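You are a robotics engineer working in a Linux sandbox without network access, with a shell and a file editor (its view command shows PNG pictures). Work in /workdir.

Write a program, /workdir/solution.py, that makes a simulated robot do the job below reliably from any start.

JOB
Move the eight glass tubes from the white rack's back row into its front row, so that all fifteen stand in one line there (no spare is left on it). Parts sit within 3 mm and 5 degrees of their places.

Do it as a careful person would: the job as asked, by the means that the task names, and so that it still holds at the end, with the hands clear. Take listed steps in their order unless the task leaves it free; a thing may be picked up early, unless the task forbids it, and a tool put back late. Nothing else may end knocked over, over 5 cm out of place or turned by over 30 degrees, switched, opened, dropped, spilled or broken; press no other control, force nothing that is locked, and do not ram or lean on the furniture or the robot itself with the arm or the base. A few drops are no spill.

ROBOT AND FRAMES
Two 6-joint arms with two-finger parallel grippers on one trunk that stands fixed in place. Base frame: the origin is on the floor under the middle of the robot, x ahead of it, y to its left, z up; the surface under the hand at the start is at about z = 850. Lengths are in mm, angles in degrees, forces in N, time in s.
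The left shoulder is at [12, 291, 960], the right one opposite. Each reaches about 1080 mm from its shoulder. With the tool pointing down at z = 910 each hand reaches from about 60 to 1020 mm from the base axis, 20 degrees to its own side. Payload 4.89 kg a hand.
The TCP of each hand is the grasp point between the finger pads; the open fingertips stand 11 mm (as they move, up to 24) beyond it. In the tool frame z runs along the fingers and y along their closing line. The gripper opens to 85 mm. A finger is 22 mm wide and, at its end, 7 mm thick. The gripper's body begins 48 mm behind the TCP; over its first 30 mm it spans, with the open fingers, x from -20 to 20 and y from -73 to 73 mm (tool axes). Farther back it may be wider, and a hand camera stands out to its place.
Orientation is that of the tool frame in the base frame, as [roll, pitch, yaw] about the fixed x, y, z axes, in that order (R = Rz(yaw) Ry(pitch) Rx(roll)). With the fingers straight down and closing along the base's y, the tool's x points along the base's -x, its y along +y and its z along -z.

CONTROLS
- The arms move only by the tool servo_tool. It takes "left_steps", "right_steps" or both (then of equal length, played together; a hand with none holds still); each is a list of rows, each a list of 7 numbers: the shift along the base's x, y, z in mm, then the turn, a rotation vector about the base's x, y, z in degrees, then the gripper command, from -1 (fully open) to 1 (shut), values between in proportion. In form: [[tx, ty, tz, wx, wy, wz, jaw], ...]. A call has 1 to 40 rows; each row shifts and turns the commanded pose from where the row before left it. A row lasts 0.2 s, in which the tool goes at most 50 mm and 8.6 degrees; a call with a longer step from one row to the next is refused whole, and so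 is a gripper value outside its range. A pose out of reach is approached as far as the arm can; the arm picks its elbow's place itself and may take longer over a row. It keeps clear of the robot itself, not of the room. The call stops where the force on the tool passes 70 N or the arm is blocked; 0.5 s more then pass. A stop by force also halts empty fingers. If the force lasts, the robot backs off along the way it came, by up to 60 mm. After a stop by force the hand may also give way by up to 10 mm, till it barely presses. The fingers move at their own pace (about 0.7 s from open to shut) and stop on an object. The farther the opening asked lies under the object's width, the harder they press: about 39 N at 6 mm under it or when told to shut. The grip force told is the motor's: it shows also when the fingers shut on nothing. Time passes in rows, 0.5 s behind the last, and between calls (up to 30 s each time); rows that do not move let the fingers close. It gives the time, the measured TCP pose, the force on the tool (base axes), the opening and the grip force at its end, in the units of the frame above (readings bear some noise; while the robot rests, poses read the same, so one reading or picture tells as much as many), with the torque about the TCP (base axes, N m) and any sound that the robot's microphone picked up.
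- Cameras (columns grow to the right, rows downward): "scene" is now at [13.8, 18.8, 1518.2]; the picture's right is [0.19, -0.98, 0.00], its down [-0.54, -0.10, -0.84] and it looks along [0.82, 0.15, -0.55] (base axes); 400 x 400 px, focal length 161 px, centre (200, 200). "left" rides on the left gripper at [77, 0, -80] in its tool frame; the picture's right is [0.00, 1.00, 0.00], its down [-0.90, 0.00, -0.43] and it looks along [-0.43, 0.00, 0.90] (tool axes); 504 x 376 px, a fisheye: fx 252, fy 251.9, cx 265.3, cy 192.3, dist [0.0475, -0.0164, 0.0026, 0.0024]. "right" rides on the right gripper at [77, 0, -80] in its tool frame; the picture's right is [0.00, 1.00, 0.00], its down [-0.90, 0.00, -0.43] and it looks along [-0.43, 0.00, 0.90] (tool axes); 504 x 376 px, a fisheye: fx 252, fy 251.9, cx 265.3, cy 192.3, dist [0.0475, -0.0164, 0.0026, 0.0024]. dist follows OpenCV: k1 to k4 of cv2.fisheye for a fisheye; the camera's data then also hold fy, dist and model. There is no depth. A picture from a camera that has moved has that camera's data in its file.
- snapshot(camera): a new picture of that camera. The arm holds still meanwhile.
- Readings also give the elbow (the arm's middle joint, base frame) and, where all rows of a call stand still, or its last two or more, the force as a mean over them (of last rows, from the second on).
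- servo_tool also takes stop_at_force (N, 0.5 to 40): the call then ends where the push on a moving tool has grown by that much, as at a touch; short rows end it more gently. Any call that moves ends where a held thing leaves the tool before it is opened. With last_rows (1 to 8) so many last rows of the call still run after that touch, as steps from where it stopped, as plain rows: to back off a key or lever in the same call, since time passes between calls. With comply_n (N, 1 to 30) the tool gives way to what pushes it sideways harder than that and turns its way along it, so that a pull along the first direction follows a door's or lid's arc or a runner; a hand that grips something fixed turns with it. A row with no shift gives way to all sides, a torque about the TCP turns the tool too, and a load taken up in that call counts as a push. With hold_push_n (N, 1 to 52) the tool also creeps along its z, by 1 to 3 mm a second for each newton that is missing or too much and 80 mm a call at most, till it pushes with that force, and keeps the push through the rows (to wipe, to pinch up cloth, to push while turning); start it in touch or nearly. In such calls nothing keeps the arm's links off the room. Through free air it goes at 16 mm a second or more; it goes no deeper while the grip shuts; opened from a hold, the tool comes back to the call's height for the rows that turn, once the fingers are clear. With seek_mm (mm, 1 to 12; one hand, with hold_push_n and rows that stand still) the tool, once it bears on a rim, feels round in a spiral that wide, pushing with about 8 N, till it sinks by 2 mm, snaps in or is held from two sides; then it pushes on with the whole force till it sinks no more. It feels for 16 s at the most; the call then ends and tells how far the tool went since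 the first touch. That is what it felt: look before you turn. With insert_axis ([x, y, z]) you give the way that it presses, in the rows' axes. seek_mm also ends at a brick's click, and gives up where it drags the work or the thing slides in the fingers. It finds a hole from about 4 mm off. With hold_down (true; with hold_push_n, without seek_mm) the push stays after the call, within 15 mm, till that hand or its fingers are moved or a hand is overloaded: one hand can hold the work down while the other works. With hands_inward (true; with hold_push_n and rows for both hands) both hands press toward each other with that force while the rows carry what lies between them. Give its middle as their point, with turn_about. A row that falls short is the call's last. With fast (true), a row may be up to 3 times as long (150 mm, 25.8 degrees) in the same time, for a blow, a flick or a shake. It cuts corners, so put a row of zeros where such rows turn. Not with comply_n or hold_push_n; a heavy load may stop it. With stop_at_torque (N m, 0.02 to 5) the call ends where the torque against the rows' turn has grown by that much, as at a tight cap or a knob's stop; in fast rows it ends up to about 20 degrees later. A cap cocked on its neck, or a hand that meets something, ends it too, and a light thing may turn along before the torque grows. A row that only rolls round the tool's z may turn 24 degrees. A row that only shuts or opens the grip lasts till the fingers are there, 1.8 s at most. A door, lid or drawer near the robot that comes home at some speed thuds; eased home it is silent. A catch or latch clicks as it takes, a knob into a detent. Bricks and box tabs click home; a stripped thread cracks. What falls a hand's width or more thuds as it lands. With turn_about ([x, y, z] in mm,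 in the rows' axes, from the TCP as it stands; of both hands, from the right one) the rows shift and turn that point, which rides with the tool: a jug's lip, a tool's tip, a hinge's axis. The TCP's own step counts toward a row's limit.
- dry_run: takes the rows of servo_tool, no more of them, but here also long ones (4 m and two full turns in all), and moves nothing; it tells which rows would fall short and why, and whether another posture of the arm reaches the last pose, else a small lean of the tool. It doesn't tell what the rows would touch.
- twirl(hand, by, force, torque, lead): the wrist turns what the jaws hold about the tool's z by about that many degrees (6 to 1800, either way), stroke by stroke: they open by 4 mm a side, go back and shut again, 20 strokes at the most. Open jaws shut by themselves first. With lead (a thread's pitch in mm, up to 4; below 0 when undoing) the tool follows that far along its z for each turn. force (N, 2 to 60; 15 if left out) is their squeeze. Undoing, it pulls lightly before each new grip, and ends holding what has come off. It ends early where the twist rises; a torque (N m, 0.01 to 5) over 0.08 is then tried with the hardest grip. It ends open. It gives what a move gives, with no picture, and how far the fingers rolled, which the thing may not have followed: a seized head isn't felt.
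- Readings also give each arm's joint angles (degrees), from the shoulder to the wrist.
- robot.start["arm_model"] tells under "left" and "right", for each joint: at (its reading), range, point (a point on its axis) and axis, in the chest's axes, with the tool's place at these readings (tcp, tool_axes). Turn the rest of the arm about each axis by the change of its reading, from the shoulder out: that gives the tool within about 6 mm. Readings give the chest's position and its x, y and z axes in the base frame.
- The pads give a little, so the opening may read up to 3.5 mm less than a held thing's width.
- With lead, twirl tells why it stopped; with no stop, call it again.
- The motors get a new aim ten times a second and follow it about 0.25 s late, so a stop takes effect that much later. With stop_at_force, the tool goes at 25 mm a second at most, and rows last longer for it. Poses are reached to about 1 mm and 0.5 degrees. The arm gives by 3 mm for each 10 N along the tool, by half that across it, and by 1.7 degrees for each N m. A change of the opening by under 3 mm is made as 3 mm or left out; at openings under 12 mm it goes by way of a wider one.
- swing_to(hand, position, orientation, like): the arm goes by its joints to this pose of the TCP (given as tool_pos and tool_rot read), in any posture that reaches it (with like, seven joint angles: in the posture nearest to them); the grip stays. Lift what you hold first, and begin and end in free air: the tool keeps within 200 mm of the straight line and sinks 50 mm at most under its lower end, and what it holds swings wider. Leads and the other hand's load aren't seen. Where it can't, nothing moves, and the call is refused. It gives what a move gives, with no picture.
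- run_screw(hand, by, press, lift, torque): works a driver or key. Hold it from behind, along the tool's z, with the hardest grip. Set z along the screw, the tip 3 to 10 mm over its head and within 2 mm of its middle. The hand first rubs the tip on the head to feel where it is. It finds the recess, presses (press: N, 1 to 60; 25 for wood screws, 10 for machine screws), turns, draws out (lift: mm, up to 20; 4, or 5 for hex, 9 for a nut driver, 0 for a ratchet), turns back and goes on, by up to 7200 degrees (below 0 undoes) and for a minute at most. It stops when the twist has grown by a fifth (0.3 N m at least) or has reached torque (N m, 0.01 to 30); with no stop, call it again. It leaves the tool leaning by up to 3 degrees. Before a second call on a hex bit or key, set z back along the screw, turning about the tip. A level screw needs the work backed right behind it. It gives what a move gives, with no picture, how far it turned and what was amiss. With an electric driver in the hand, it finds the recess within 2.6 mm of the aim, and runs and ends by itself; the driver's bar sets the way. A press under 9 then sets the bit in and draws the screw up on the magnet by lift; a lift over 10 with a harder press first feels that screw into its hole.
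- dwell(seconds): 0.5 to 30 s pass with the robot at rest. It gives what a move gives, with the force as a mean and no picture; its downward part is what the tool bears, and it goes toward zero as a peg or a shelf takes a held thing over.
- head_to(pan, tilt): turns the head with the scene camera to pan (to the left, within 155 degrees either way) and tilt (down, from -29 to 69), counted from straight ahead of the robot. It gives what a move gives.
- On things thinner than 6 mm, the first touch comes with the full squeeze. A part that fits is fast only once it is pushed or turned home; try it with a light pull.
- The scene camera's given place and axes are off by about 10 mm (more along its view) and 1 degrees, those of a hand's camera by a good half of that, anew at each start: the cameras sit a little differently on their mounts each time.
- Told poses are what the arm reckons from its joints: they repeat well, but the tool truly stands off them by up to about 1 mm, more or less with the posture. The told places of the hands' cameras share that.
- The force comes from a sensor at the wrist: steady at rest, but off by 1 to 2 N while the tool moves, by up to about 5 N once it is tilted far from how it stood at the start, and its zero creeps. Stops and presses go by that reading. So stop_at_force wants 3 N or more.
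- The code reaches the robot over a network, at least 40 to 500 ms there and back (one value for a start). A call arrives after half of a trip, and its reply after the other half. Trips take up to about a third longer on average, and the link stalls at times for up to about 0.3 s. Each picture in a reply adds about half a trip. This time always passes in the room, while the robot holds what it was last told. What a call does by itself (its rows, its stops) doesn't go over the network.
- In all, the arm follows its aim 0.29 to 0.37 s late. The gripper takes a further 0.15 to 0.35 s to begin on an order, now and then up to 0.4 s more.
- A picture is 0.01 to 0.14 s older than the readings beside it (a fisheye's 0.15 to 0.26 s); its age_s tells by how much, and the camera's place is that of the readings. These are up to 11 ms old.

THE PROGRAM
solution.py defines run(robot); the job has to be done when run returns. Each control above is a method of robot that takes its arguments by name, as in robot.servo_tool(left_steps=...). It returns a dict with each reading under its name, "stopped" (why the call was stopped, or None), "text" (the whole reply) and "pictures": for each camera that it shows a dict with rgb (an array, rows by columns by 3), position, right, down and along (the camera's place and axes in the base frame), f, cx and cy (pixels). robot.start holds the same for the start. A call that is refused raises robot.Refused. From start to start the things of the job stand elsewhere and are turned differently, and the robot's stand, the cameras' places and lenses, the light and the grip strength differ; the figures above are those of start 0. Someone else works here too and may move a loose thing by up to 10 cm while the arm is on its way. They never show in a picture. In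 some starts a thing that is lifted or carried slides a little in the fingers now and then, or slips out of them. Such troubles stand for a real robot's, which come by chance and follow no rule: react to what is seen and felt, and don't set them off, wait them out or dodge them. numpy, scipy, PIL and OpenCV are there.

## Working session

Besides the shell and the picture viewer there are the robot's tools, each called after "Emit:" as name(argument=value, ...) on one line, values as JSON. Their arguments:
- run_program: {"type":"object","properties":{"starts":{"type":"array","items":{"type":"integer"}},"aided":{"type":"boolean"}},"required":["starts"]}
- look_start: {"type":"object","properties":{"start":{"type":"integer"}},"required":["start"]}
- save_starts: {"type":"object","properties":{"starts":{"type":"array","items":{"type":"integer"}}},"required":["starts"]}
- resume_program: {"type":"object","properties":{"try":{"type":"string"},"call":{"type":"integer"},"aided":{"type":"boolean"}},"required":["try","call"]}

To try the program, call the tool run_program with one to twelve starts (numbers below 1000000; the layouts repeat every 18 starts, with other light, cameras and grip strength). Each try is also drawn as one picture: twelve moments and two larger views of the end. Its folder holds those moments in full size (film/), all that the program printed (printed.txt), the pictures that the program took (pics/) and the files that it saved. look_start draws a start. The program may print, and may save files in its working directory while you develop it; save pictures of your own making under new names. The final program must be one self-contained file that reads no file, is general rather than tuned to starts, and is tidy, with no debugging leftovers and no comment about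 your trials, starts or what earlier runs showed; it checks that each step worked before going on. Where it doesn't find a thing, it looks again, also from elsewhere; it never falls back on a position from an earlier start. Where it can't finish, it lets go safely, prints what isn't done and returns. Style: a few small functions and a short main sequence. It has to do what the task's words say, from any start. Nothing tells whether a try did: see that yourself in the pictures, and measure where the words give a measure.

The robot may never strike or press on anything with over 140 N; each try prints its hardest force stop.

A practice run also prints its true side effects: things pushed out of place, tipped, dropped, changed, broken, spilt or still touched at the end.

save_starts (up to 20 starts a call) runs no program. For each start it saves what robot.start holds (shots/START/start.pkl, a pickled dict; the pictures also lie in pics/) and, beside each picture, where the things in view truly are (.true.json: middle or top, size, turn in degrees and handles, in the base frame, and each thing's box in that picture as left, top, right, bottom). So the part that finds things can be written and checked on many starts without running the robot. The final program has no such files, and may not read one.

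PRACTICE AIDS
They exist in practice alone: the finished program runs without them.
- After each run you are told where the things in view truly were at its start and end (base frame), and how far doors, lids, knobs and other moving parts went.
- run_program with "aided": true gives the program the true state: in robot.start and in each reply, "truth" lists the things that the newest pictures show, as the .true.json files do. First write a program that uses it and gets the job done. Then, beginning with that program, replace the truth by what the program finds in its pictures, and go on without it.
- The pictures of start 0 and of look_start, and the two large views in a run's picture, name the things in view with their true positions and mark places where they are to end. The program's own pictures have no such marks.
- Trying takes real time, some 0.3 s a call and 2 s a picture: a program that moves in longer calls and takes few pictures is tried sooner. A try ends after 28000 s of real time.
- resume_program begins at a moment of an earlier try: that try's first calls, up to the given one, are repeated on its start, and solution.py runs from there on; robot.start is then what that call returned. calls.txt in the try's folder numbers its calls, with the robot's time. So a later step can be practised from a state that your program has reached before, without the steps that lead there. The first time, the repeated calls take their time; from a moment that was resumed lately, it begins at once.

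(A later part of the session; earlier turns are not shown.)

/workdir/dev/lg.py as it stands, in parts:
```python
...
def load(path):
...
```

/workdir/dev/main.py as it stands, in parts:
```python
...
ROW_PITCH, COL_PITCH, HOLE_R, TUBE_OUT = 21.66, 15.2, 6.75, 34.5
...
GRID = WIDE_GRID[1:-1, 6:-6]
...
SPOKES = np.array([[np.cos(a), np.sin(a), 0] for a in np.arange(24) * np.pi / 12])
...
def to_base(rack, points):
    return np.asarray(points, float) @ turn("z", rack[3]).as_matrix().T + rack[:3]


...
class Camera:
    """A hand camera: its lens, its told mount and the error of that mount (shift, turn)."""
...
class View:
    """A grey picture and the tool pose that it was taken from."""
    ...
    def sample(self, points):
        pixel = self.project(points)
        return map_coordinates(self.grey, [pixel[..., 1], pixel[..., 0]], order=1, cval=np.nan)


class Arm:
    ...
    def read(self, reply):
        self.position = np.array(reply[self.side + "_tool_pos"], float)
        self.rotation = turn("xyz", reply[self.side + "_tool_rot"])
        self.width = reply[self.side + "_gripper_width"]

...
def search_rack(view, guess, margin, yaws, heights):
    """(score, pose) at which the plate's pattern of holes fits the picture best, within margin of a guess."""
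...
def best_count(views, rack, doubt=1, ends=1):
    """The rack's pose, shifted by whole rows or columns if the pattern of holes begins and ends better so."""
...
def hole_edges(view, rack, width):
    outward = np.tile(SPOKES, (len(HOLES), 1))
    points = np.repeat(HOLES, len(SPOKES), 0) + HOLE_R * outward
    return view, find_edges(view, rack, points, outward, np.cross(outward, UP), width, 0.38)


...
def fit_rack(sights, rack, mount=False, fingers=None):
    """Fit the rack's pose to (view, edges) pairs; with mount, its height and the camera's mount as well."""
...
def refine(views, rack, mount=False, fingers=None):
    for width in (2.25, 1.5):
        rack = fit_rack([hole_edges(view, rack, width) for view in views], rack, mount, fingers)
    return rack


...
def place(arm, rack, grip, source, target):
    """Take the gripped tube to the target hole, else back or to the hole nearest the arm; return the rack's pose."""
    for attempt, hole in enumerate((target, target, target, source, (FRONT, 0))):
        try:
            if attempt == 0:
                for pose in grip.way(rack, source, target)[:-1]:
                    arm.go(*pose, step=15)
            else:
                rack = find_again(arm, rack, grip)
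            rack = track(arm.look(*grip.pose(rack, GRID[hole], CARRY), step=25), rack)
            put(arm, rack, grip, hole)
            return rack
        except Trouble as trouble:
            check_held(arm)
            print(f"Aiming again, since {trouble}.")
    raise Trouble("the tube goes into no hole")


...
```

View /workdir/runs/017_start201/film.png

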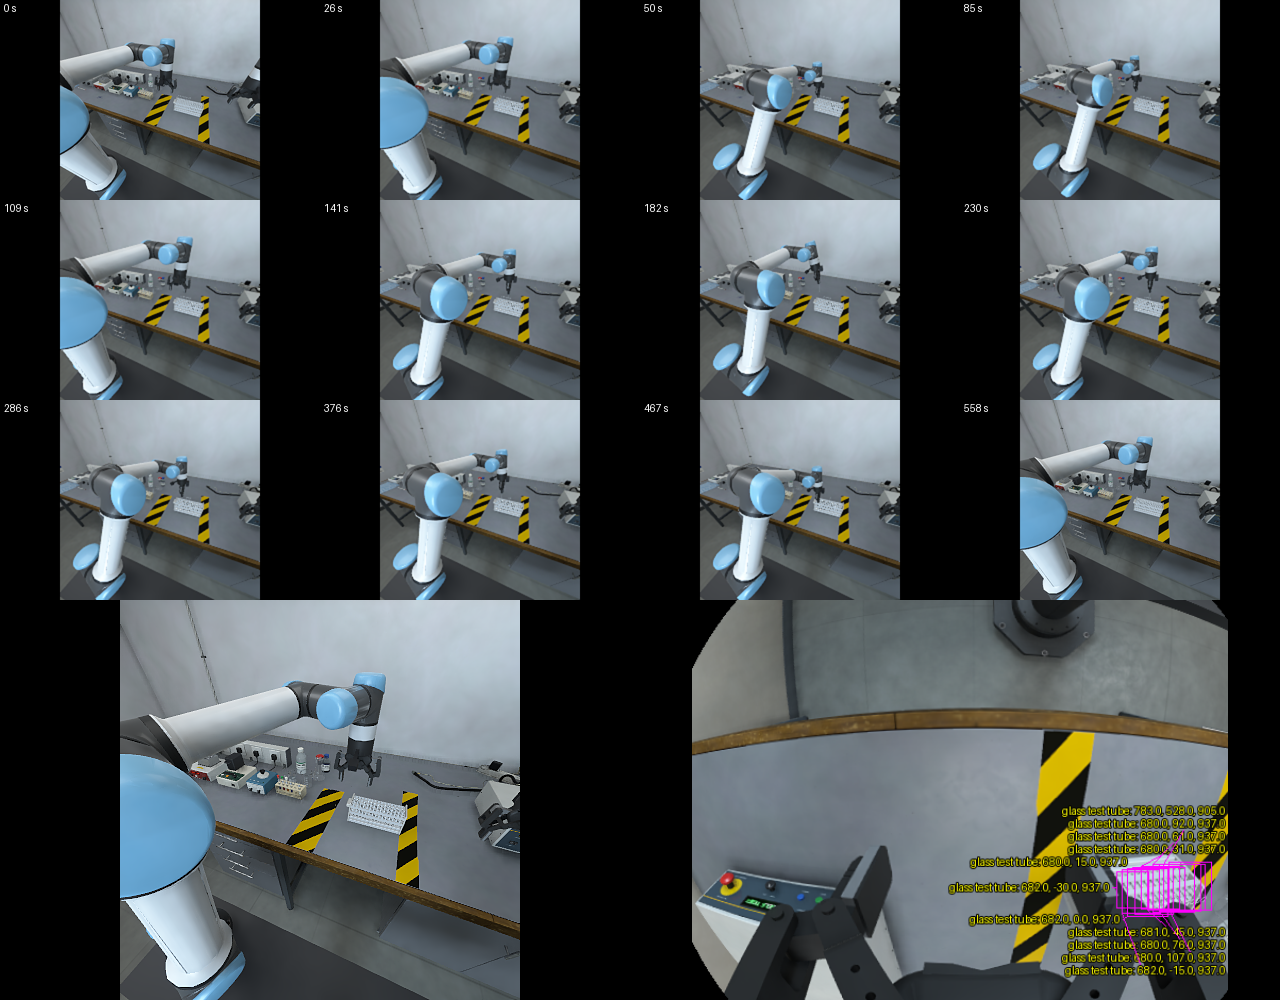

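```bash
cd /workdir && python3 - <<'EOF'
from PIL import Image
fs=['411','416','418','422']
ims=[Image.open(f'runs/017_start201/pics/{f}_left.png').resize((756,564),Image.LANCZOS) for f in fs]
m=Image.new('RGB',(1512,1128))
for i,im in enumerate(ims): m.paste(im,((i%2)*756,(i//2)*564))
m.save('m3.png')
EOF
python3 - <<'EOF'
import json
d=json.load(open('/workdir/shots/3/pics/000_scene.true.json'))
print(type(d))
for t in (d if isinstance(d,list) else d): print(str(t)[:260])
EOF
```

```text
<class 'dict'>
time_s
things
```

View /workdir/m3.png

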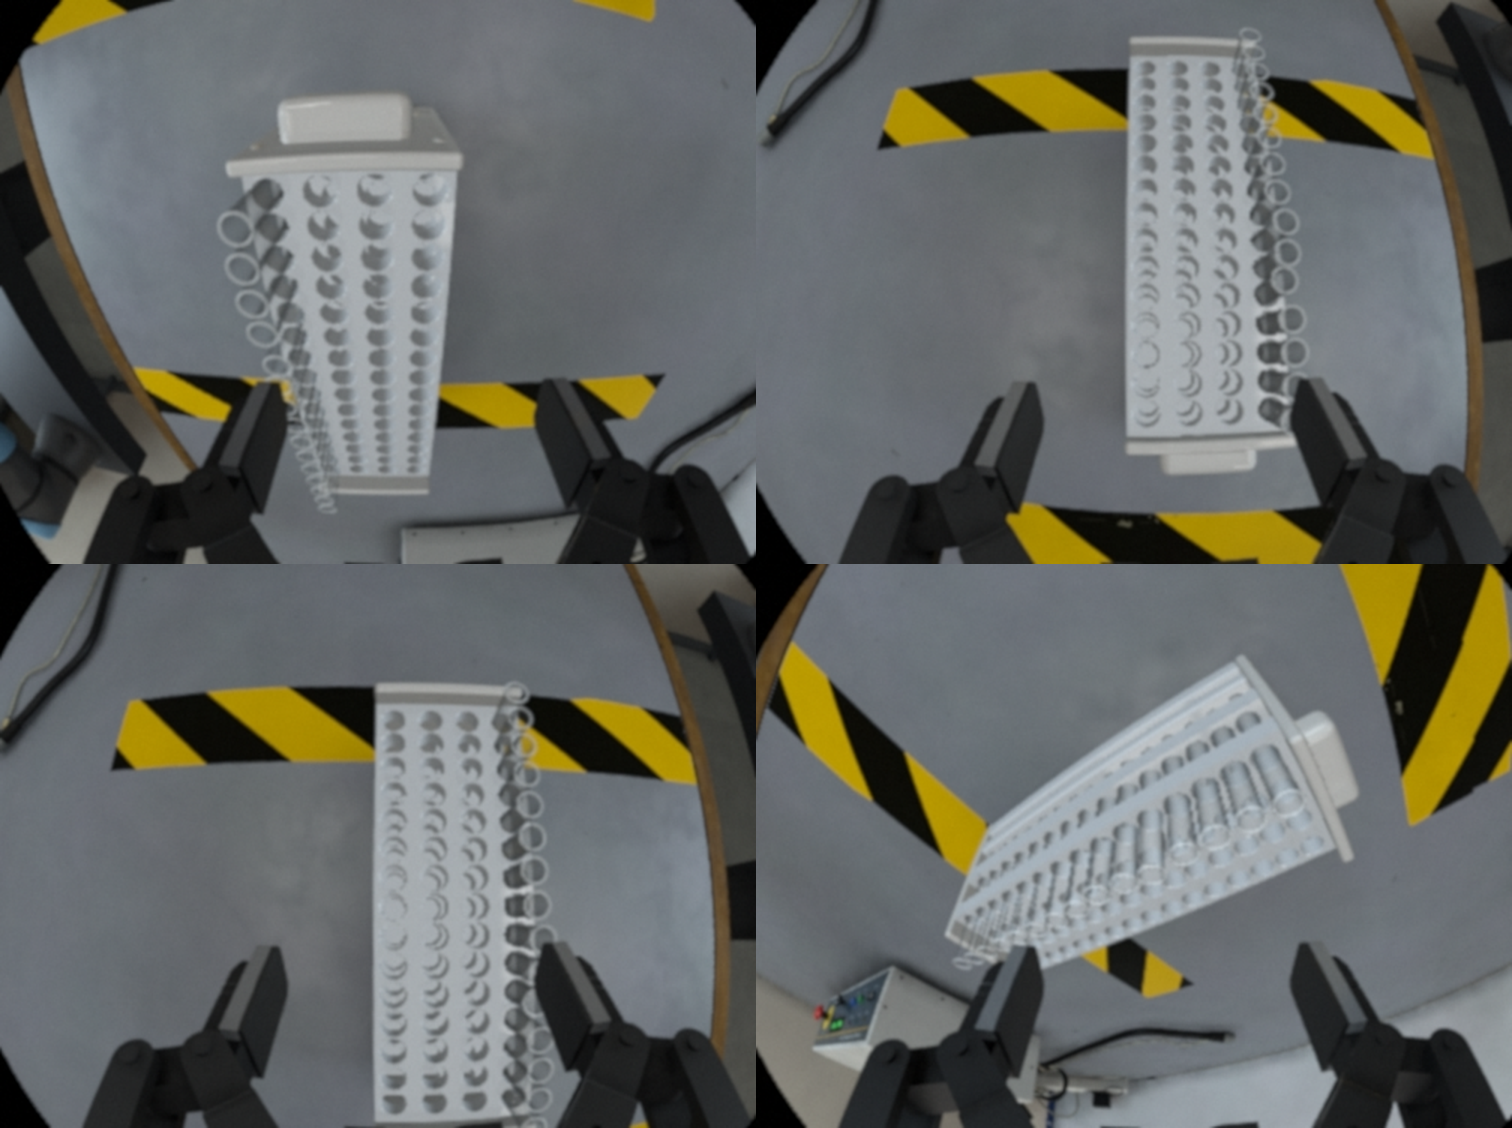

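```bash
cd /workdir && python3 - <<'EOF'
s=open('dev/main.py').read()
old='''        except Trouble as trouble:
            print(f"Looking again, since {trouble}.")'''
new='''        except (Trouble, robot.Refused) as trouble:
            print(f"Looking again, since {trouble}.")'''
assert s.count(old)==1
open('dev/main.py','w').write(s.replace(old,new))
EOF
cp dev/main.py solution.py; awk 'length>120{print FILENAME": "FNR": "length}' solution.py; python3 -m pyflakes solution.py 2>&1 | head; python3 -c "import solution; print('ok')"; grep -n "open(\|pickle\|truth\|note(" solution.py
python3 - <<'EOF'
import re,ast
s=open('/workdir/solution.py').read()
t=ast.parse(s)
names=[n.id for n in ast.walk(t) if isinstance(n,ast.Name) and isinstance(n.ctx,ast.Store) and n.id.isupper()]+[n.name for n in ast.walk(t) if isinstance(n,(ast.FunctionDef,ast.ClassDef))]
print([n for n in names if len(re.findall(r'\b'+n+r'\b',s))<2])
EOF
md5sum solution.py
```

```text
solution.py: 112: 121
solution.py: 157: 121
python3.13: No module named pyflakes
ok
['run']
e511b8d4ebf4cac2addf5b1e7cf1128b  solution.py
```

Emit:
run_program(starts=[3006,3007,3008,3009,3010,3011,3012,3013,3014,3015,3016,3017])

```text
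start 3006: the program ran to its end; ended at 351 s after 200 calls; force stops 0; side effects: none; picture: runs/018_start3006/film.png
truly, at the start (base frame, mm): glass test tube middle [797.0, 7.0, 937.0], turned -90.0 degrees; glass test tube middle [797.0, -9.0, 937.0], turned -90.0 degrees; glass test tube middle [797.0, -24.0, 937.0], turned -90.0 degrees; glass test tube middle [797.0, -39.0, 937.0], turned -90.0 degrees; glass test tube middle [797.0, -100.0, 937.0], turned -90.0 degrees; glass test tube middle [732.0, -115.0, 937.0], turned -90.0 degrees; glass test tube middle [732.0, -130.0, 937.0], turned -90.0 degrees; glass test tube middle [732.0, -145.0, 937.0], turned -90.0 degrees; glass test tube middle [732.0, -161.0, 937.0], turned -90.0 degrees; glass test tube middle [732.0, -176.0, 937.0], turned -90.0 degrees; glass test tube middle [732.0, -191.0, 937.0], turned -90.0 degrees; glass test tube middle [733.0, -206.0, 937.0], turned -90.0 degrees; glass test tube middle [783.0, 433.0, 905.0], turned -113.0 degrees; glass test tube middle [762.0, 385.0, 905.0], turned -113.0 degrees; blank tube middle [719.0, 347.0, 905.0], turned -113.0 degrees; tube stopper middle [750.0, 420.0, 957.0], turned -113.0 degrees
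truly, at the end (base frame, mm): glass test tube middle [731.0, -98.0, 937.0], turned -90.0 degrees; glass test tube middle [730.0, -83.0, 937.0], turned -89.0 degrees; glass test tube middle [731.0, -67.0, 937.0], turned -90.0 degrees; glass test tube middle [731.0, -52.0, 937.0], turned -89.0 degrees; glass test tube middle [729.0, -37.0, 937.0], turned -89.0 degrees; glass test tube middle [729.0, -21.0, 937.0], turned -89.0 degrees; glass test tube middle [730.0, -6.0, 937.0], turned -89.0 degrees; glass test tube middle [730.0, 8.0, 937.0], turned -89.0 degrees; glass test tube middle [731.0, -113.0, 937.0], turned -90.0 degrees; glass test tube middle [731.0, -128.0, 937.0], turned -90.0 degrees; glass test tube middle [731.0, -143.0, 937.0], turned -90.0 degrees; glass test tube middle [732.0, -158.0, 937.0], turned -90.0 degrees; glass test tube middle [732.0, -174.0, 937.0], turned -90.0 degrees; glass test tube middle [732.0, -189.0, 937.0], turned -90.0 degrees; glass test tube middle [732.0, -204.0, 937.0], turned -90.0 degrees; glass test tube middle [783.0, 433.0, 905.0], turned -113.0 degrees
Done: all fifteen tubes stand in the front row.

start 3007: the program ran to its end; ended at 283 s after 176 calls; force stops 0; side effects: none; picture: runs/018_start3007/film.png
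truly, at the start (base frame, mm): glass test tube middle [697.0, 56.0, 937.0], turned -90.0 degrees; glass test tube middle [697.0, 41.0, 937.0], turned -90.0 degrees; glass test tube middle [697.0, 26.0, 937.0], turned -90.0 degrees; glass test tube middle [697.0, 11.0, 937.0], turned -90.0 degrees; glass test tube middle [697.0, -4.0, 937.0], turned -90.0 degrees; glass test tube middle [697.0, -20.0, 937.0], turned -90.0 degrees; glass test tube middle [697.0, -35.0, 937.0], turned -90.0 degrees; glass test tube middle [632.0, -65.0, 937.0], turned -90.0 degrees; glass test tube middle [632.0, -81.0, 937.0], turned -90.0 degrees; glass test tube middle [632.0, -96.0, 937.0], turned -90.0 degrees; glass test tube middle [632.0, -111.0, 937.0], turned -90.0 degrees; glass test tube middle [632.0, -126.0, 937.0], turned -90.0 degrees; glass test tube middle [632.0, -141.0, 937.0], turned -90.0 degrees; glass test tube middle [632.0, -156.0, 937.0], turned -90.0 degrees; glass test tube middle [685.0, 497.0, 905.0], turned -85.0 degrees; glass test tube middle [690.0, 445.0, 905.0], turned -85.0 degrees
truly, at the end (base frame, mm): glass test tube middle [631.0, -50.0, 937.0], turned -90.0 degrees; glass test tube middle [632.0, -34.0, 937.0], turned -90.0 degrees; glass test tube middle [632.0, -19.0, 937.0], turned -90.0 degrees; glass test tube middle [632.0, -4.0, 937.0], turned -89.0 degrees; glass test tube middle [632.0, 11.0, 937.0], turned -89.0 degrees; glass test tube middle [630.0, 27.0, 937.0], turned -90.0 degrees; glass test tube middle [631.0, 42.0, 937.0], turned -90.0 degrees; glass test tube middle [631.0, 57.0, 937.0], turned -89.0 degrees; glass test tube middle [632.0, -65.0, 937.0], turned -90.0 degrees; glass test tube middle [632.0, -80.0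, 937.0], turned -90.0 degrees; glass test tube middle [632.0, -95.0, 937.0], turned -90.0 degrees; glass test tube middle [632.0, -110.0, 937.0], turned -90.0 degrees; glass test tube middle [632.0, -125.0, 937.0], turned -90.0 degrees; glass test tube middle [632.0, -141.0, 937.0], turned -90.0 degrees; glass test tube middle [632.0, -156.0, 937.0], turned -90.0 degrees; glass test tube middle [685.0, 497.0, 905.0], turned -85.0 degrees
Done: all fifteen tubes stand in the front row.

start 3008: the program ran to its end; ended at 325 s after 180 calls; force stops 0; side effects: none; picture: runs/018_start3008/film.png
truly, at the start (base frame, mm): glass test tube middle [847.0, 6.0, 937.0], turned -90.0 degrees; glass test tube middle [847.0, -9.0, 937.0], turned -90.0 degrees; glass test tube middle [847.0, -24.0, 937.0], turned -90.0 degrees; glass test tube middle [847.0, -39.0, 937.0], turned -90.0 degrees; glass test tube middle [847.0, -54.0, 937.0], turned -90.0 degrees; glass test tube middle [847.0, -70.0, 937.0], turned -90.0 degrees; glass test tube middle [847.0, -85.0, 937.0], turned -90.0 degrees; glass test tube middle [847.0, -100.0, 937.0], turned -90.0 degrees; glass test tube middle [782.0, -115.0, 937.0], turned -90.0 degrees; glass test tube middle [782.0, -131.0, 937.0], turned -90.0 degrees; glass test tube middle [782.0, -146.0, 937.0], turned -90.0 degrees; glass test tube middle [782.0, -206.0, 937.0], turned -90.0 degrees; glass test tube middle [823.0, 415.0, 905.0], turned -64.0 degrees; glass test tube middle [846.0, 368.0, 905.0], turned -64.0 degrees
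truly, at the end (base frame, mm): glass test tube middle [782.0, -100.0, 937.0], turned -90.0 degrees; glass test tube middle [782.0, -84.0, 937.0], turned -90.0 degrees; glass test tube middle [782.0, -69.0, 937.0], turned -90.0 degrees; glass test tube middle [782.0, -54.0, 937.0], turned -90.0 degrees; glass test tube middle [782.0, -39.0, 937.0], turned -90.0 degrees; glass test tube middle [781.0, -24.0, 937.0], turned -89.0 degrees; glass test tube middle [781.0, -8.0, 937.0], turned -90.0 degrees; glass test tube middle [780.0, 7.0, 937.0], turned -90.0 degrees; glass test tube middle [782.0, -115.0, 937.0], turned -90.0 degrees; glass test tube middle [782.0, -130.0, 937.0], turned -90.0 degrees; glass test tube middle [782.0, -145.0, 937.0], turned -90.0 degrees; glass test tube middle [782.0, -160.0, 937.0], turned -90.0 degrees; glass test tube middle [782.0, -175.0, 937.0], turned -90.0 degrees; glass test tube middle [783.0, -191.0, 937.0], turned -90.0 degrees; glass test tube middle [783.0, -206.0, 937.0], turned -90.0 degrees; glass test tube middle [823.0, 415.0, 905.0], turned -64.0 degrees
Done: all fifteen tubes stand in the front row.

start 3009: the program ran to its end; ended at 293 s after 172 calls; force stops 0; side effects: none; picture: runs/018_start3009/film.png
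truly, at the start (base frame, mm): glass test tube middle [747.0, 30.0, 937.0], turned -90.0 degrees; glass test tube middle [747.0, 15.0, 937.0], turned -90.0 degrees; glass test tube middle [747.0, 0.0, 937.0], turned -90.0 degrees; glass test tube middle [682.0, -15.0, 937.0], turned -90.0 degrees; glass test tube middle [682.0, -31.0, 937.0], turned -90.0 degrees; glass test tube middle [682.0, -46.0, 937.0], turned -90.0 degrees; glass test tube middle [682.0, -61.0, 937.0], turned -90.0 degrees; glass test tube middle [682.0, -76.0, 937.0], turned -90.0 degrees; glass test tube middle [682.0, -92.0, 937.0], turned -90.0 degrees; glass test tube middle [682.0, -106.0, 937.0], turned -90.0 degrees; glass test tube middle [783.0, 528.0, 905.0], turned -92.0 degrees; glass test tube middle [781.0, 476.0, 905.0], turned -92.0 degrees; tube stopper middle [757.0, 504.0, 957.0], turned -92.0 degrees; blank tube middle [755.0, 426.0, 905.0], turned -92.0 degrees; tube stopper middle [758.0, 530.0, 957.0], turned -92.0 degrees; sample tube middle [756.0, 478.0, 905.0], turned -92.0 degrees
truly, at the end (base frame, mm): glass test tube middle [681.0, 0.0, 937.0], turned -90.0 degrees; glass test tube middle [681.0, 15.0, 937.0], turned -89.0 degrees; glass test tube middle [681.0, 31.0, 937.0], turned -89.0 degrees; glass test tube middle [681.0, 46.0, 937.0], turned -89.0 degrees; glass test tube middle [680.0, 61.0, 937.0], turned -89.0 degrees; glass test tube middle [681.0, 76.0, 937.0], turned -90.0 degrees; glass test tube middle [680.0, 90.0, 937.0], turned -89.0 degrees; glass test tube middle [680.0, 107.0, 937.0], turned -90.0 degrees; glass test tube middle [682.0, -15.0, 937.0], turned -90.0 degrees; glass test tube middle [682.0, -30.0, 937.0], turned -90.0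 degrees; glass test tube middle [682.0, -45.0, 937.0], turned -90.0 degrees; glass test tube middle [682.0, -61.0, 937.0], turned -90.0 degrees; glass test tube middle [682.0, -76.0, 937.0], turned -90.0 degrees; glass test tube middle [682.0, -91.0, 937.0], turned -90.0 degrees; glass test tube middle [682.0, -106.0, 937.0], turned -90.0 degrees; glass test tube middle [783.0, 528.0, 905.0], turned -92.0 degrees
Done: all fifteen tubes stand in the front row.

start 3010: the program ran to its end; ended at 315 s after 174 calls; force stops 0; side effects: none; picture: runs/018_start3010/film.png
truly, at the start (base frame, mm): glass test tube middle [797.0, 106.0, 937.0], turned -90.0 degrees; glass test tube middle [797.0, 91.0, 937.0], turned -90.0 degrees; glass test tube middle [797.0, 76.0, 937.0], turned -90.0 degrees; glass test tube middle [797.0, 61.0, 937.0], turned -90.0 degrees; glass test tube middle [732.0, -15.0, 937.0], turned -90.0 degrees; glass test tube middle [732.0, -31.0, 937.0], turned -90.0 degrees; glass test tube middle [732.0, -46.0, 937.0], turned -90.0 degrees; glass test tube middle [732.0, -61.0, 937.0], turned -90.0 degrees; glass test tube middle [732.0, -76.0, 937.0], turned -90.0 degrees; glass test tube middle [732.0, -92.0, 937.0], turned -90.0 degrees; glass test tube middle [732.0, -106.0, 937.0], turned -90.0 degrees; glass test tube middle [785.0, 395.0, 905.0], turned -117.0 degrees; glass test tube middle [762.0, 348.0, 905.0], turned -117.0 degrees; tube stopper middle [752.0, 384.0, 957.0], turned -117.0 degrees; blank tube middle [716.0, 314.0, 905.0], turned -117.0 degrees; tube stopper middle [763.0, 407.0, 957.0], turned -117.0 degrees
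truly, at the end (base frame, mm): glass test tube middle [732.0, 0.0, 937.0], turned -89.0 degrees; glass test tube middle [732.0, 15.0, 937.0], turned -90.0 degrees; glass test tube middle [732.0, 30.0, 937.0], turned -90.0 degrees; glass test tube middle [732.0, 45.0, 937.0], turned -90.0 degrees; glass test tube middle [732.0, 61.0, 937.0], turned -90.0 degrees; glass test tube middle [730.0, 76.0, 937.0], turned -90.0 degrees; glass test tube middle [730.0, 91.0, 937.0], turned -90.0 degrees; glass test tube middle [730.0, 106.0, 937.0], turned -89.0 degrees; glass test tube middle [732.0, -15.0, 937.0], turned -90.0 degrees; glass test tube middle [732.0, -31.0, 937.0], turned -90.0 degrees; glass test tube middle [732.0, -46.0, 937.0], turned -90.0 degrees; glass test tube middle [732.0, -61.0, 937.0], turned -90.0 degrees; glass test tube middle [732.0, -76.0, 937.0], turned -90.0 degrees; glass test tube middle [732.0, -91.0, 937.0], turned -90.0 degrees; glass test tube middle [732.0, -107.0, 937.0], turned -90.0 degrees; glass test tube middle [785.0, 395.0, 905.0], turned -117.0 degrees
Done: all fifteen tubes stand in the front row.

start 3011: the program ran to its end; ended at 288 s after 172 calls; force stops 0; side effects: none; picture: runs/018_start3011/film.png
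truly, at the start (base frame, mm): glass test tube middle [847.0, 106.0, 937.0], turned -90.0 degrees; glass test tube middle [847.0, 91.0, 937.0], turned -90.0 degrees; glass test tube middle [847.0, 76.0, 937.0], turned -90.0 degrees; glass test tube middle [847.0, 61.0, 937.0], turned -90.0 degrees; glass test tube middle [847.0, 46.0, 937.0], turned -90.0 degrees; glass test tube middle [847.0, 30.0, 937.0], turned -90.0 degrees; glass test tube middle [847.0, 15.0, 937.0], turned -90.0 degrees; glass test tube middle [847.0, 0.0, 937.0], turned -90.0 degrees; glass test tube middle [782.0, -31.0, 937.0], turned -90.0 degrees; glass test tube middle [782.0, -46.0, 937.0], turned -90.0 degrees; glass test tube middle [782.0, -61.0, 937.0], turned -90.0 degrees; glass test tube middle [782.0, -76.0, 937.0], turned -90.0 degrees; glass test tube middle [782.0, -92.0, 937.0], turned -90.0 degrees; glass test tube middle [782.0, -106.0, 937.0], turned -90.0 degrees; glass test tube middle [885.0, 418.0, 905.0], turned -99.0 degrees; glass test tube middle [877.0, 366.0, 905.0], turned -99.0 degrees
truly, at the end (base frame, mm): glass test tube middle [782.0, 0.0, 937.0], turned -90.0 degrees; glass test tube middle [782.0, 16.0, 937.0], turned -90.0 degrees; glass test tube middle [782.0, 31.0, 937.0], turned -90.0 degrees; glass test tube middle [782.0, 46.0, 937.0], turned -90.0 degrees; glass test tube middle [782.0, 61.0, 937.0], turned -90.0 degrees; glass test tube middle [781.0, 77.0, 937.0], turned -90.0 degrees; glass test tube middle [781.0, 92.0, 937.0], turned -90.0 degrees; glass test tube middle [782.0, 106.0, 937.0], turned -90.0 degrees; glass test tube middle [782.0, -15.0, 937.0], turned -90.0 degrees; glass test tube middle [782.0, -30.0, 937.0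], turned -90.0 degrees; glass test tube middle [782.0, -45.0, 937.0], turned -90.0 degrees; glass test tube middle [782.0, -60.0, 937.0], turned -90.0 degrees; glass test tube middle [782.0, -75.0, 937.0], turned -90.0 degrees; glass test tube middle [782.0, -91.0, 937.0], turned -90.0 degrees; glass test tube middle [782.0, -106.0, 937.0], turned -90.0 degrees; glass test tube middle [877.0, 366.0, 905.0], turned -99.0 degrees
Done: all fifteen tubes stand in the front row.

start 3012: the program ran to its end; ended at 352 s after 180 calls; force stops 0; side effects: none; picture: runs/018_start3012/film.png
truly, at the start (base frame, mm): glass test tube middle [747.0, 106.0, 937.0], turned -90.0 degrees; glass test tube middle [747.0, 91.0, 937.0], turned -90.0 degrees; glass test tube middle [747.0, 76.0, 937.0], turned -90.0 degrees; glass test tube middle [747.0, 61.0, 937.0], turned -90.0 degrees; glass test tube middle [747.0, 46.0, 937.0], turned -90.0 degrees; glass test tube middle [747.0, 30.0, 937.0], turned -90.0 degrees; glass test tube middle [747.0, 15.0, 937.0], turned -90.0 degrees; glass test tube middle [682.0, -15.0, 937.0], turned -90.0 degrees; glass test tube middle [682.0, -31.0, 937.0], turned -90.0 degrees; glass test tube middle [682.0, -46.0, 937.0], turned -90.0 degrees; glass test tube middle [682.0, -61.0, 937.0], turned -90.0 degrees; glass test tube middle [682.0, -76.0, 937.0], turned -90.0 degrees; glass test tube middle [682.0, -92.0, 937.0], turned -90.0 degrees; glass test tube middle [682.0, -106.0, 937.0], turned -90.0 degrees; glass test tube middle [765.0, 498.0, 905.0], turned -114.0 degrees; glass test tube middle [743.0, 451.0, 905.0], turned -114.0 degrees
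truly, at the end (base frame, mm): glass test tube middle [680.0, 0.0, 937.0], turned -90.0 degrees; glass test tube middle [681.0, 16.0, 937.0], turned -90.0 degrees; glass test tube middle [681.0, 31.0, 937.0], turned -90.0 degrees; glass test tube middle [680.0, 46.0, 937.0], turned -90.0 degrees; glass test tube middle [681.0, 61.0, 937.0], turned -90.0 degrees; glass test tube middle [680.0, 77.0, 937.0], turned -90.0 degrees; glass test tube middle [681.0, 92.0, 937.0], turned -90.0 degrees; glass test tube middle [681.0, 107.0, 937.0], turned -89.0 degrees; glass test tube middle [682.0, -15.0, 937.0], turned -90.0 degrees; glass test tube middle [682.0, -30.0, 937.0], turned -90.0 degrees; glass test tube middle [682.0, -45.0, 937.0], turned -90.0 degrees; glass test tube middle [682.0, -60.0, 937.0], turned -90.0 degrees; glass test tube middle [682.0, -75.0, 937.0], turned -90.0 degrees; glass test tube middle [682.0, -91.0, 937.0], turned -90.0 degrees; glass test tube middle [682.0, -106.0, 937.0], turned -90.0 degrees; glass test tube middle [765.0, 498.0, 905.0], turned -114.0 degrees
Done: all fifteen tubes stand in the front row.

start 3013: the program ran to its end; ended at 288 s after 172 calls; force stops 0; side effects: none; picture: runs/018_start3013/film.png
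truly, at the start (base frame, mm): glass test tube middle [797.0, 6.0, 937.0], turned -90.0 degrees; glass test tube middle [797.0, -9.0, 937.0], turned -90.0 degrees; glass test tube middle [797.0, -24.0, 937.0], turned -90.0 degrees; glass test tube middle [797.0, -39.0, 937.0], turned -90.0 degrees; glass test tube middle [797.0, -54.0, 937.0], turned -90.0 degrees; glass test tube middle [797.0, -70.0, 937.0], turned -90.0 degrees; glass test tube middle [797.0, -85.0, 937.0], turned -90.0 degrees; glass test tube middle [797.0, -100.0, 937.0], turned -90.0 degrees; glass test tube middle [732.0, -115.0, 937.0], turned -90.0 degrees; glass test tube middle [732.0, -131.0, 937.0], turned -90.0 degrees; glass test tube middle [732.0, -146.0, 937.0], turned -90.0 degrees; glass test tube middle [732.0, -161.0, 937.0], turned -90.0 degrees; glass test tube middle [732.0, -176.0, 937.0], turned -90.0 degrees; glass test tube middle [732.0, -192.0, 937.0], turned -90.0 degrees; glass test tube middle [732.0, -206.0, 937.0], turned -90.0 degrees; glass test tube middle [804.0, 362.0, 905.0], turned -82.0 degrees
truly, at the end (base frame, mm): glass test tube middle [731.0, -99.0, 937.0], turned -90.0 degrees; glass test tube middle [732.0, -84.0, 937.0], turned -90.0 degrees; glass test tube middle [732.0, -69.0, 937.0], turned -90.0 degrees; glass test tube middle [731.0, -53.0, 937.0], turned -90.0 degrees; glass test tube middle [730.0, -38.0, 937.0], turned -90.0 degrees; glass test tube middle [731.0, -23.0, 937.0], turned -90.0 degrees; glass test tube middle [732.0, -8.0, 937.0], turned -90.0 degrees; glass test tube middle [732.0, 7.0, 937.0], turned -90.0 degrees; glass test tube middle [732.0, -114.0, 937.0], turned -90.0 degrees; glass test tube middle [732.0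, -129.0, 937.0], turned -90.0 degrees; glass test tube middle [732.0, -145.0, 937.0], turned -90.0 degrees; glass test tube middle [732.0, -160.0, 937.0], turned -90.0 degrees; glass test tube middle [732.0, -175.0, 937.0], turned -90.0 degrees; glass test tube middle [732.0, -190.0, 937.0], turned -90.0 degrees; glass test tube middle [732.0, -205.0, 937.0], turned -90.0 degrees; glass test tube middle [811.0, 311.0, 905.0], turned -82.0 degrees
Done: all fifteen tubes stand in the front row.

start 3014: the program ran to its end; ended at 372 s after 190 calls; force stops 0; side effects: none; picture: runs/018_start3014/film.png
truly, at the start (base frame, mm): glass test tube middle [797.0, 106.0, 937.0], turned -90.0 degrees; glass test tube middle [797.0, 91.0, 937.0], turned -90.0 degrees; glass test tube middle [797.0, 76.0, 937.0], turned -90.0 degrees; glass test tube middle [797.0, 61.0, 937.0], turned -90.0 degrees; glass test tube middle [797.0, 46.0, 937.0], turned -90.0 degrees; glass test tube middle [797.0, 30.0, 937.0], turned -90.0 degrees; glass test tube middle [797.0, 15.0, 937.0], turned -90.0 degrees; glass test tube middle [797.0, 0.0, 937.0], turned -90.0 degrees; glass test tube middle [732.0, -76.0, 937.0], turned -90.0 degrees; glass test tube middle [732.0, -92.0, 937.0], turned -90.0 degrees; glass test tube middle [732.0, -106.0, 937.0], turned -90.0 degrees; glass test tube middle [766.0, 363.0, 905.0], turned -73.0 degrees; tube stopper middle [734.0, 382.0, 957.0], turned -73.0 degrees; tube stopper middle [726.0, 407.0, 957.0], turned -73.0 degrees; blank tube middle [756.0, 307.0, 905.0], turned -73.0 degrees; tube stopper middle [719.0, 432.0, 957.0], turned -73.0 degrees
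truly, at the end (base frame, mm): glass test tube middle [730.0, 1.0, 937.0], turned -90.0 degrees; glass test tube middle [730.0, 16.0, 937.0], turned -91.0 degrees; glass test tube middle [730.0, 32.0, 937.0], turned -90.0 degrees; glass test tube middle [731.0, 47.0, 937.0], turned -90.0 degrees; glass test tube middle [731.0, 62.0, 937.0], turned -90.0 degrees; glass test tube middle [730.0, 77.0, 937.0], turned -89.0 degrees; glass test tube middle [730.0, 92.0, 937.0], turned -90.0 degrees; glass test tube middle [730.0, 108.0, 937.0], turned -90.0 degrees; glass test tube middle [732.0, -14.0, 937.0], turned -90.0 degrees; glass test tube middle [732.0, -29.0, 937.0], turned -90.0 degrees; glass test tube middle [732.0, -44.0, 937.0], turned -90.0 degrees; glass test tube middle [732.0, -59.0, 937.0], turned -90.0 degrees; glass test tube middle [732.0, -75.0, 937.0], turned -90.0 degrees; glass test tube middle [732.0, -90.0, 937.0], turned -90.0 degrees; glass test tube middle [732.0, -106.0, 937.0], turned -90.0 degrees; glass test tube middle [766.0, 363.0, 905.0], turned -73.0 degrees
Done: all fifteen tubes stand in the front row.

start 3015: the program ran to its end; ended at 306 s after 176 calls; force stops 0; side effects: none; picture: runs/018_start3015/film.png
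truly, at the start (base frame, mm): glass test tube middle [847.0, 206.0, 937.0], turned -90.0 degrees; glass test tube middle [847.0, 191.0, 937.0], turned -90.0 degrees; glass test tube middle [847.0, 176.0, 937.0], turned -90.0 degrees; glass test tube middle [847.0, 161.0, 937.0], turned -90.0 degrees; glass test tube middle [847.0, 146.0, 937.0], turned -90.0 degrees; glass test tube middle [847.0, 130.0, 937.0], turned -90.0 degrees; glass test tube middle [847.0, 115.0, 937.0], turned -90.0 degrees; glass test tube middle [847.0, 100.0, 937.0], turned -90.0 degrees; glass test tube middle [782.0, 85.0, 937.0], turned -90.0 degrees; glass test tube middle [782.0, 69.0, 937.0], turned -90.0 degrees; glass test tube middle [782.0, 54.0, 937.0], turned -90.0 degrees; glass test tube middle [782.0, 39.0, 937.0], turned -90.0 degrees; glass test tube middle [782.0, 24.0, 937.0], turned -90.0 degrees; glass test tube middle [782.0, 8.0, 937.0], turned -90.0 degrees; glass test tube middle [783.0, -6.0, 937.0], turned -90.0 degrees; glass test tube middle [875.0, 630.0, 905.0], turned -88.0 degrees
truly, at the end (base frame, mm): glass test tube middle [780.0, 100.0, 937.0], turned -90.0 degrees; glass test tube middle [780.0, 116.0, 937.0], turned -90.0 degrees; glass test tube middle [780.0, 131.0, 937.0], turned -90.0 degrees; glass test tube middle [780.0, 146.0, 937.0], turned -89.0 degrees; glass test tube middle [780.0, 161.0, 937.0], turned -90.0 degrees; glass test tube middle [781.0, 176.0, 937.0], turned -89.0 degrees; glass test tube middle [779.0, 192.0, 937.0], turned -88.0 degrees; glass test tube middle [779.0, 207.0, 937.0], turned -89.0 degrees; glass test tube middle [781.0, 85.0, 937.0], turned -90.0 degrees; glass test tube middle [782.0, 70.0,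 937.0], turned -90.0 degrees; glass test tube middle [782.0, 55.0, 937.0], turned -90.0 degrees; glass test tube middle [782.0, 40.0, 937.0], turned -90.0 degrees; glass test tube middle [782.0, 24.0, 937.0], turned -90.0 degrees; glass test tube middle [782.0, 9.0, 937.0], turned -90.0 degrees; glass test tube middle [782.0, -7.0, 937.0], turned -90.0 degrees; glass test tube middle [875.0, 630.0, 905.0], turned -88.0 degrees
Done: all fifteen tubes stand in the front row.

start 3016: the program ran to its end; ended at 289 s after 174 calls; force stops 0; side effects: none; picture: runs/018_start3016/film.png
truly, at the start (base frame, mm): glass test tube middle [847.0, 156.0, 937.0], turned -90.0 degrees; glass test tube middle [847.0, 141.0, 937.0], turned -90.0 degrees; glass test tube middle [847.0, 126.0, 937.0], turned -90.0 degrees; glass test tube middle [847.0, 111.0, 937.0], turned -90.0 degrees; glass test tube middle [847.0, 96.0, 937.0], turned -90.0 degrees; glass test tube middle [847.0, 80.0, 937.0], turned -90.0 degrees; glass test tube middle [847.0, 65.0, 937.0], turned -90.0 degrees; glass test tube middle [847.0, 50.0, 937.0], turned -90.0 degrees; glass test tube middle [782.0, -11.0, 937.0], turned -90.0 degrees; glass test tube middle [782.0, -26.0, 937.0], turned -90.0 degrees; glass test tube middle [782.0, -42.0, 937.0], turned -90.0 degrees; glass test tube middle [783.0, -56.0, 937.0], turned -90.0 degrees; glass test tube middle [875.0, 523.0, 905.0], turned -106.0 degrees; glass test tube middle [861.0, 473.0, 905.0], turned -106.0 degrees
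truly, at the end (base frame, mm): glass test tube middle [782.0, 51.0, 937.0], turned -90.0 degrees; glass test tube middle [782.0, 66.0, 937.0], turned -90.0 degrees; glass test tube middle [781.0, 81.0, 937.0], turned -90.0 degrees; glass test tube middle [780.0, 97.0, 937.0], turned -90.0 degrees; glass test tube middle [780.0, 111.0, 937.0], turned -89.0 degrees; glass test tube middle [781.0, 127.0, 937.0], turned -90.0 degrees; glass test tube middle [781.0, 142.0, 937.0], turned -89.0 degrees; glass test tube middle [781.0, 157.0, 937.0], turned -90.0 degrees; glass test tube middle [782.0, 36.0, 937.0], turned -90.0 degrees; glass test tube middle [782.0, 21.0, 937.0], turned -90.0 degrees; glass test tube middle [782.0, 5.0, 937.0], turned -90.0 degrees; glass test tube middle [782.0, -10.0, 937.0], turned -90.0 degrees; glass test tube middle [782.0, -25.0, 937.0], turned -90.0 degrees; glass test tube middle [782.0, -40.0, 937.0], turned -90.0 degrees; glass test tube middle [782.0, -55.0, 937.0], turned -90.0 degrees; glass test tube middle [875.0, 523.0, 905.0], turned -106.0 degrees
Done: all fifteen tubes stand in the front row.

start 3017: the program ran to its end; ended at 350 s after 184 calls; force stops 0; side effects: none; picture: runs/018_start3017/film.png
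truly, at the start (base frame, mm): glass test tube middle [847.0, 56.0, 937.0], turned -90.0 degrees; glass test tube middle [847.0, 41.0, 937.0], turned -90.0 degrees; glass test tube middle [847.0, 26.0, 937.0], turned -90.0 degrees; glass test tube middle [847.0, 11.0, 937.0], turned -90.0 degrees; glass test tube middle [847.0, -4.0, 937.0], turned -90.0 degrees; glass test tube middle [847.0, -20.0, 937.0], turned -90.0 degrees; glass test tube middle [847.0, -35.0, 937.0], turned -90.0 degrees; glass test tube middle [847.0, -50.0, 937.0], turned -90.0 degrees; glass test tube middle [782.0, -65.0, 937.0], turned -90.0 degrees; glass test tube middle [782.0, -81.0, 937.0], turned -90.0 degrees; glass test tube middle [782.0, -96.0, 937.0], turned -90.0 degrees; glass test tube middle [782.0, -111.0, 937.0], turned -90.0 degrees; glass test tube middle [782.0, -126.0, 937.0], turned -90.0 degrees; glass test tube middle [782.0, -142.0, 937.0], turned -90.0 degrees; glass test tube middle [782.0, -156.0, 937.0], turned -90.0 degrees; glass test tube middle [870.0, 431.0, 905.0], turned -95.0 degrees
truly, at the end (base frame, mm): glass test tube middle [780.0, -49.0, 937.0], turned -90.0 degrees; glass test tube middle [782.0, -34.0, 937.0], turned -90.0 degrees; glass test tube middle [782.0, -19.0, 937.0], turned -89.0 degrees; glass test tube middle [782.0, -3.0, 937.0], turned -89.0 degrees; glass test tube middle [781.0, 12.0, 937.0], turned -90.0 degrees; glass test tube middle [781.0, 27.0, 937.0], turned -89.0 degrees; glass test tube middle [782.0, 43.0, 937.0], turned -90.0 degrees; glass test tube middle [781.0, 58.0, 937.0], turned -90.0 degrees; glass test tube middle [782.0, -64.0, 937.0], turned -90.0 degrees; glass test tube middle [782.0, -79.0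, 937.0], turned -90.0 degrees; glass test tube middle [782.0, -94.0, 937.0], turned -90.0 degrees; glass test tube middle [782.0, -110.0, 937.0], turned -90.0 degrees; glass test tube middle [782.0, -125.0, 937.0], turned -90.0 degrees; glass test tube middle [782.0, -140.0, 937.0], turned -90.0 degrees; glass test tube middle [782.0, -155.0, 937.0], turned -90.0 degrees; glass test tube middle [870.0, 431.0, 905.0], turned -95.0 degrees
Done: all fifteen tubes stand in the front row.
```

```bash
cd /workdir && cat runs/018_start3006/pics/$(ls runs/018_start3006/pics | grep left.json | tail -1); echo; ls runs/018_start3006/pics | grep left.png | tr '\n' ' '; echo; sed -n 20,110p runs/018_start3006/calls.txt | cut -c1-170
```

```text
{"position": [644.3, 13.7, 1091.2], "right": [0.5623, 0.8269, 0.0027], "down": [0.5782, -0.3955, 0.7136], "along": [0.5911, -0.3997, -0.7005], "f": 252.0, "cx": 265.3, "cy": 192.3, "fy": 251.9, "dist": [0.0475, -0.0164, 0.0026, 0.0024], "model": "fisheye", "age_s": 0.229}
000_left.png 008_left.png 011_left.png 013_left.png 015_left.png 018_left.png 021_left.png 026_left.png 029_left.png 034_left.png 037_left.png 046_left.png 053_left.png 056_left.png 065_left.png 072_left.png 075_left.png 084_left.png 091_left.png 094_left.png 102_left.png 109_left.png 111_left.png 120_left.png 127_left.png 129_left.png 137_left.png 144_left.png 146_left.png 154_left.png 174_left.png 176_left.png 184_left.png 208_left.png 213_left.png 215_left.png 217_left.png 219_left.png 222_left.png 224_left.png 228_left.png 230_left.png 235_left.png 
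20 36.2 s servo_tool
21 36.5 s snapshot
22 38.6 s servo_tool
23 38.9 s snapshot
24 42.8 s servo_tool
25 44.6 s servo_tool
26 47.3 s servo_tool
27 47.5 s snapshot
28 50.4 s servo_tool
29 50.7 s snapshot
30 51.9 s servo_tool
31 54.9 s servo_tool
32 56.3 s servo_tool
33 58.4 s servo_tool
34 59.8 s servo_tool
35 62.1 s servo_tool
36 62.3 s snapshot
37 63.8 s servo_tool
38 70.6 s servo_tool
39 72.4 s servo_tool
40 73.9 s servo_tool
41 75.5 s servo_tool
42 75.8 s snapshot
43 77.9 s servo_tool
44 78.1 s snapshot
45 79.4 s servo_tool
46 83.0 s servo_tool
47 84.6 s servo_tool
48 86.7 s servo_tool
49 88.2 s servo_tool
50 90.2 s servo_tool
51 90.5 s snapshot
52 91.8 s servo_tool
53 98.7 s servo_tool
54 100.3 s servo_tool
55 102.0 s servo_tool
56 103.6 s servo_tool
57 103.9 s snapshot
58 105.7 s servo_tool
59 106.0 s snapshot
60 107.2 s servo_tool
61 110.8 s servo_tool
62 112.3 s servo_tool
63 114.5 s servo_tool
64 116.0 s servo_tool
65 117.8 s servo_tool
66 118.1 s snapshot
67 119.5 s servo_tool
68 126.3 s servo_tool
69 127.9 s servo_tool
70 129.6 s servo_tool
71 131.2 s servo_tool
72 131.7 s snapshot
73 133.3 s servo_tool
74 133.6 s snapshot
75 134.8 s servo_tool
76 138.4 s servo_tool
77 139.9 s servo_tool
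78 141.9 s servo_tool
79 143.4 s servo_tool
80 145.0 s servo_tool
81 145.3 s snapshot
82 146.6 s servo_tool
83 153.4 s servo_tool
84 155.1 s servo_tool
85 156.7 s servo_tool
86 158.4 s servo_tool
87 158.6 s snapshot
88 160.2 s servo_tool
89 160.5 s snapshot
90 161.7 s servo_tool
91 165.3 s servo_tool
92 166.8 s servo_tool
93 168.8 s servo_tool
94 170.2 s servo_tool
95 171.9 s servo_tool
96 172.1 s snapshot
97 173.5 s servo_tool
98 180.3 s servo_tool
99 182.0 s servo_tool
100 183.5 s servo_tool
101 185.1 s servo_tool
102 185.4 s snapshot
103 187.0 s servo_tool
104 187.2 s snapshot
105 188.4 s servo_tool
106 192.2 s servo_tool
107 193.6 s servo_tool
108 195.7 s servo_tool
109 197.2 s servo_tool
110 199.1 s servo_tool
```

```bash
cd /workdir && cat > dev/measure.py <<'EOF'
import sys,glob,json; sys.path.insert(0,'dev')
import numpy as np, cv2
from main import *
np.set_printoptions(precision=1,suppress=True,linewidth=220)
def views_of(d):
    cam=None; out=[]
    for f in sorted(glob.glob(d+'/pics/*_left.json'))[1:]:
        j=json.load(open(f)); R=Rotation.from_matrix(np.array([j[k] for k in('right','down','along')]).T); p=np.array(j['position'])
        j['position']=p
        cam=cam or Camera(j,p,R)
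        g=cv2.GaussianBlur(cv2.imread(f[:-4]+'png').astype(np.float32).mean(2),(0,0),0.6)
        out.append(View(cam,g,p,R))
    return out
def fit(vs):
    # vs: lookout, confirm, six close looks
    s,rack=search_rack(vs[0],np.r_[740,0,953,0],220,range(-30,31,3),(-8,0,8))
    s,rack=search_rack(vs[1],np.r_[rack[:2],953,rack[3]],60,(-2,0,2),range(-16,17,4)); rack[2]=953
    views=[]
    for view in vs[2:8]:
        if views: match=search_rack(view,rack,7,(0,),(-3,0,3))[1]
        else: match=rack=search_rack(view,rack,60,(-2,0,2),range(-20,21,4))[1]
        rack=fit_rack([hole_edges(v,rack,1.5) for v in views]+[hole_edges(view,match,2.25)],rack,True)
        views.append(view)
        rack=best_count(views,fit_rack([hole_edges(v,rack,1.5) for v in views],rack,True))
    return refine(views,rack,True)
def rims(views,rack):
    st=np.arange(-4.5,4.6,0.25); off=np.array([[x,y,TUBE_OUT] for x in st for y in st])
    c=(GRID[0][:,None]+off)[...,None,:]; tot=0
    for v in views:
        i,r,o=(np.log(v.sample(to_base(rack,c+q*SPOKES))+10) for q in(3.9,5.6,7.3))
        tot=tot+np.clip(np.nan_to_num(np.minimum(r-i,r-o))/0.1,-1,1).mean(-1)
    return off[tot.argmax(1),:2]
for d in sys.argv[1:]:
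    V=views_of(d)
    p0=V[0].position; last=max(i for i,v in enumerate(V) if np.linalg.norm(v.position-p0)<5)
    r0=fit(V[:8]); V[0].camera.error=np.zeros(6); r1=fit(V[last:])
    o=rims(V[last+2:],r1); n=np.linalg.norm(o,axis=1)
    print(d[-10:],'rack moved',(r1-r0)[[0,1,3]].round(2),'rim off max moved %.1f, untouched %.1f'%(n[:8].max(),n[8:].max()),'x',o[:,0],'y',o[:8,1],flush=True)
EOF
ls -d runs/018_* | xargs -n3 -P4 python3 dev/measure.py
```

```text
_start3009 rack moved [-0.1 -0.2 -0.1] rim off max moved 1.8, untouched 1.8 x [-0.2 -1.2  0.2 -1.2 -0.5 -0.5 -0.5  0.   1.5  1.5  1.5  1.5  1.5  1.5  1.5] y [ 1.  -1.2  1.2  1.2  1.   1.2  1.2  1. ]
_start3006 rack moved [-1.1  2.7  0.3] rim off max moved 2.2, untouched 2.0 x [ 0.8  2.  -1.2 -1.5  1.2  1.8 -1.8  1.8  1.5  1.2  1.5  1.5  1.5  1.5  1.2] y [-1.2  1.   0.8  1.5  1.   1.   1.2  1.2]
_start3012 rack moved [-0.3  0.7  0.1] rim off max moved 2.4, untouched 1.8 x [ 1.8  2.  -0.2  2.  -1.5  2.   2.  -1.2  1.5  1.5  1.5  1.5  1.5  1.5  1.5] y [0.8 1.2 1.2 0.  1.2 1.  1.  1.2]
_start3015 rack moved [-0.8  0.6  0.5] rim off max moved 2.1, untouched 1.8 x [-1.5 -0.5  2.  -0.5 -1.5 -1.5 -1.8 -1.5  1.5  1.2  1.2  1.5  1.5  1.5  1.2] y [0.8 1.  0.8 1.5 1.2 1.  1.  1.2]
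_start3010 rack moved [-0.1 -0.4  0.2] rim off max moved 2.4, untouched 2.0 x [-1.5 -0.5 -1.2  1.8  1.5  2.   2.   1.8  1.5  1.5  1.8  1.5  1.5  1.5  1.5] y [0.8 1.  1.2 1.  1.2 1.2 1.2 1. ]
_start3007 rack moved [-0.2  0.7 -0.1] rim off max moved 2.4, untouched 1.8 x [ 0.5  1.  -1.8  2.   1.5  1.8  2.  -1.5  1.5  1.5  1.5  1.5  1.2  1.5  1.5] y [1.  1.  1.  1.  1.2 1.2 1.2 0.2]
_start3016 rack moved [-0.1  1.7 -0.2] rim off max moved 2.2, untouched 1.8 x [ 0.2 -0.2  0.  -1.2 -1.2 -1.5  1.8  0.5  1.5  1.5  1.5  1.5  1.5  1.5  1.5] y [ 1.   1.   1.2 -1.2  1.2  1.5  1.2  0.8]
_start3013 rack moved [ 0.   0.9 -0.1] rim off max moved 2.7, untouched 2.2 x [ 2.   0.5  0.8 -1.   0.2  2.2  1.8 -0.2  1.5  1.5  1.5  1.8  1.5  1.5  1.5] y [1.2 1.2 1.  1.5 1.2 1.5 1.2 1.5]
_start3008 rack moved [0.1 0.4 0.3] rim off max moved 1.8, untouched 2.0 x [0.  0.2 0.  1.5 1.2 1.5 0.5 1.8 1.5 1.2 1.5 1.5 1.2 1.2 1.2] y [0.5 1.  1.  1.  1.  1.  1.2 0.2]
_start3011 rack moved [-0.1  0.4 -0.2] rim off max moved 2.3, untouched 2.0 x [1.8 0.2 0.2 0.5 1.5 1.5 1.5 1.5 1.2 1.5 1.5 1.5 1.2 1.5 1.5] y [-1.5  1.5  1.   1.2  1.2  1.   1.2 -1.2]
_start3017 rack moved [-0.3  1.6  0.1] rim off max moved 2.4, untouched 1.8 x [ 0.2  1.2  2.   0.8  1.5  2.   1.8 -1.8  1.5  1.2  1.5  1.5  1.5  0.8  1.5] y [1.  0.8 1.  1.2 1.  1.2 1.  1.2]
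_start3014 rack moved [-0.5  1.3  0.1] rim off max moved 2.4, untouched 2.0 x [ 0.  -1.  -1.   2.   1.  -1.5 -2.  -1.2  1.5  1.5  1.5  1.2  1.2  1.2  1.5] y [ 1.2  1.   1.   0.5  1.5  1.  -1.2  1. ]
```

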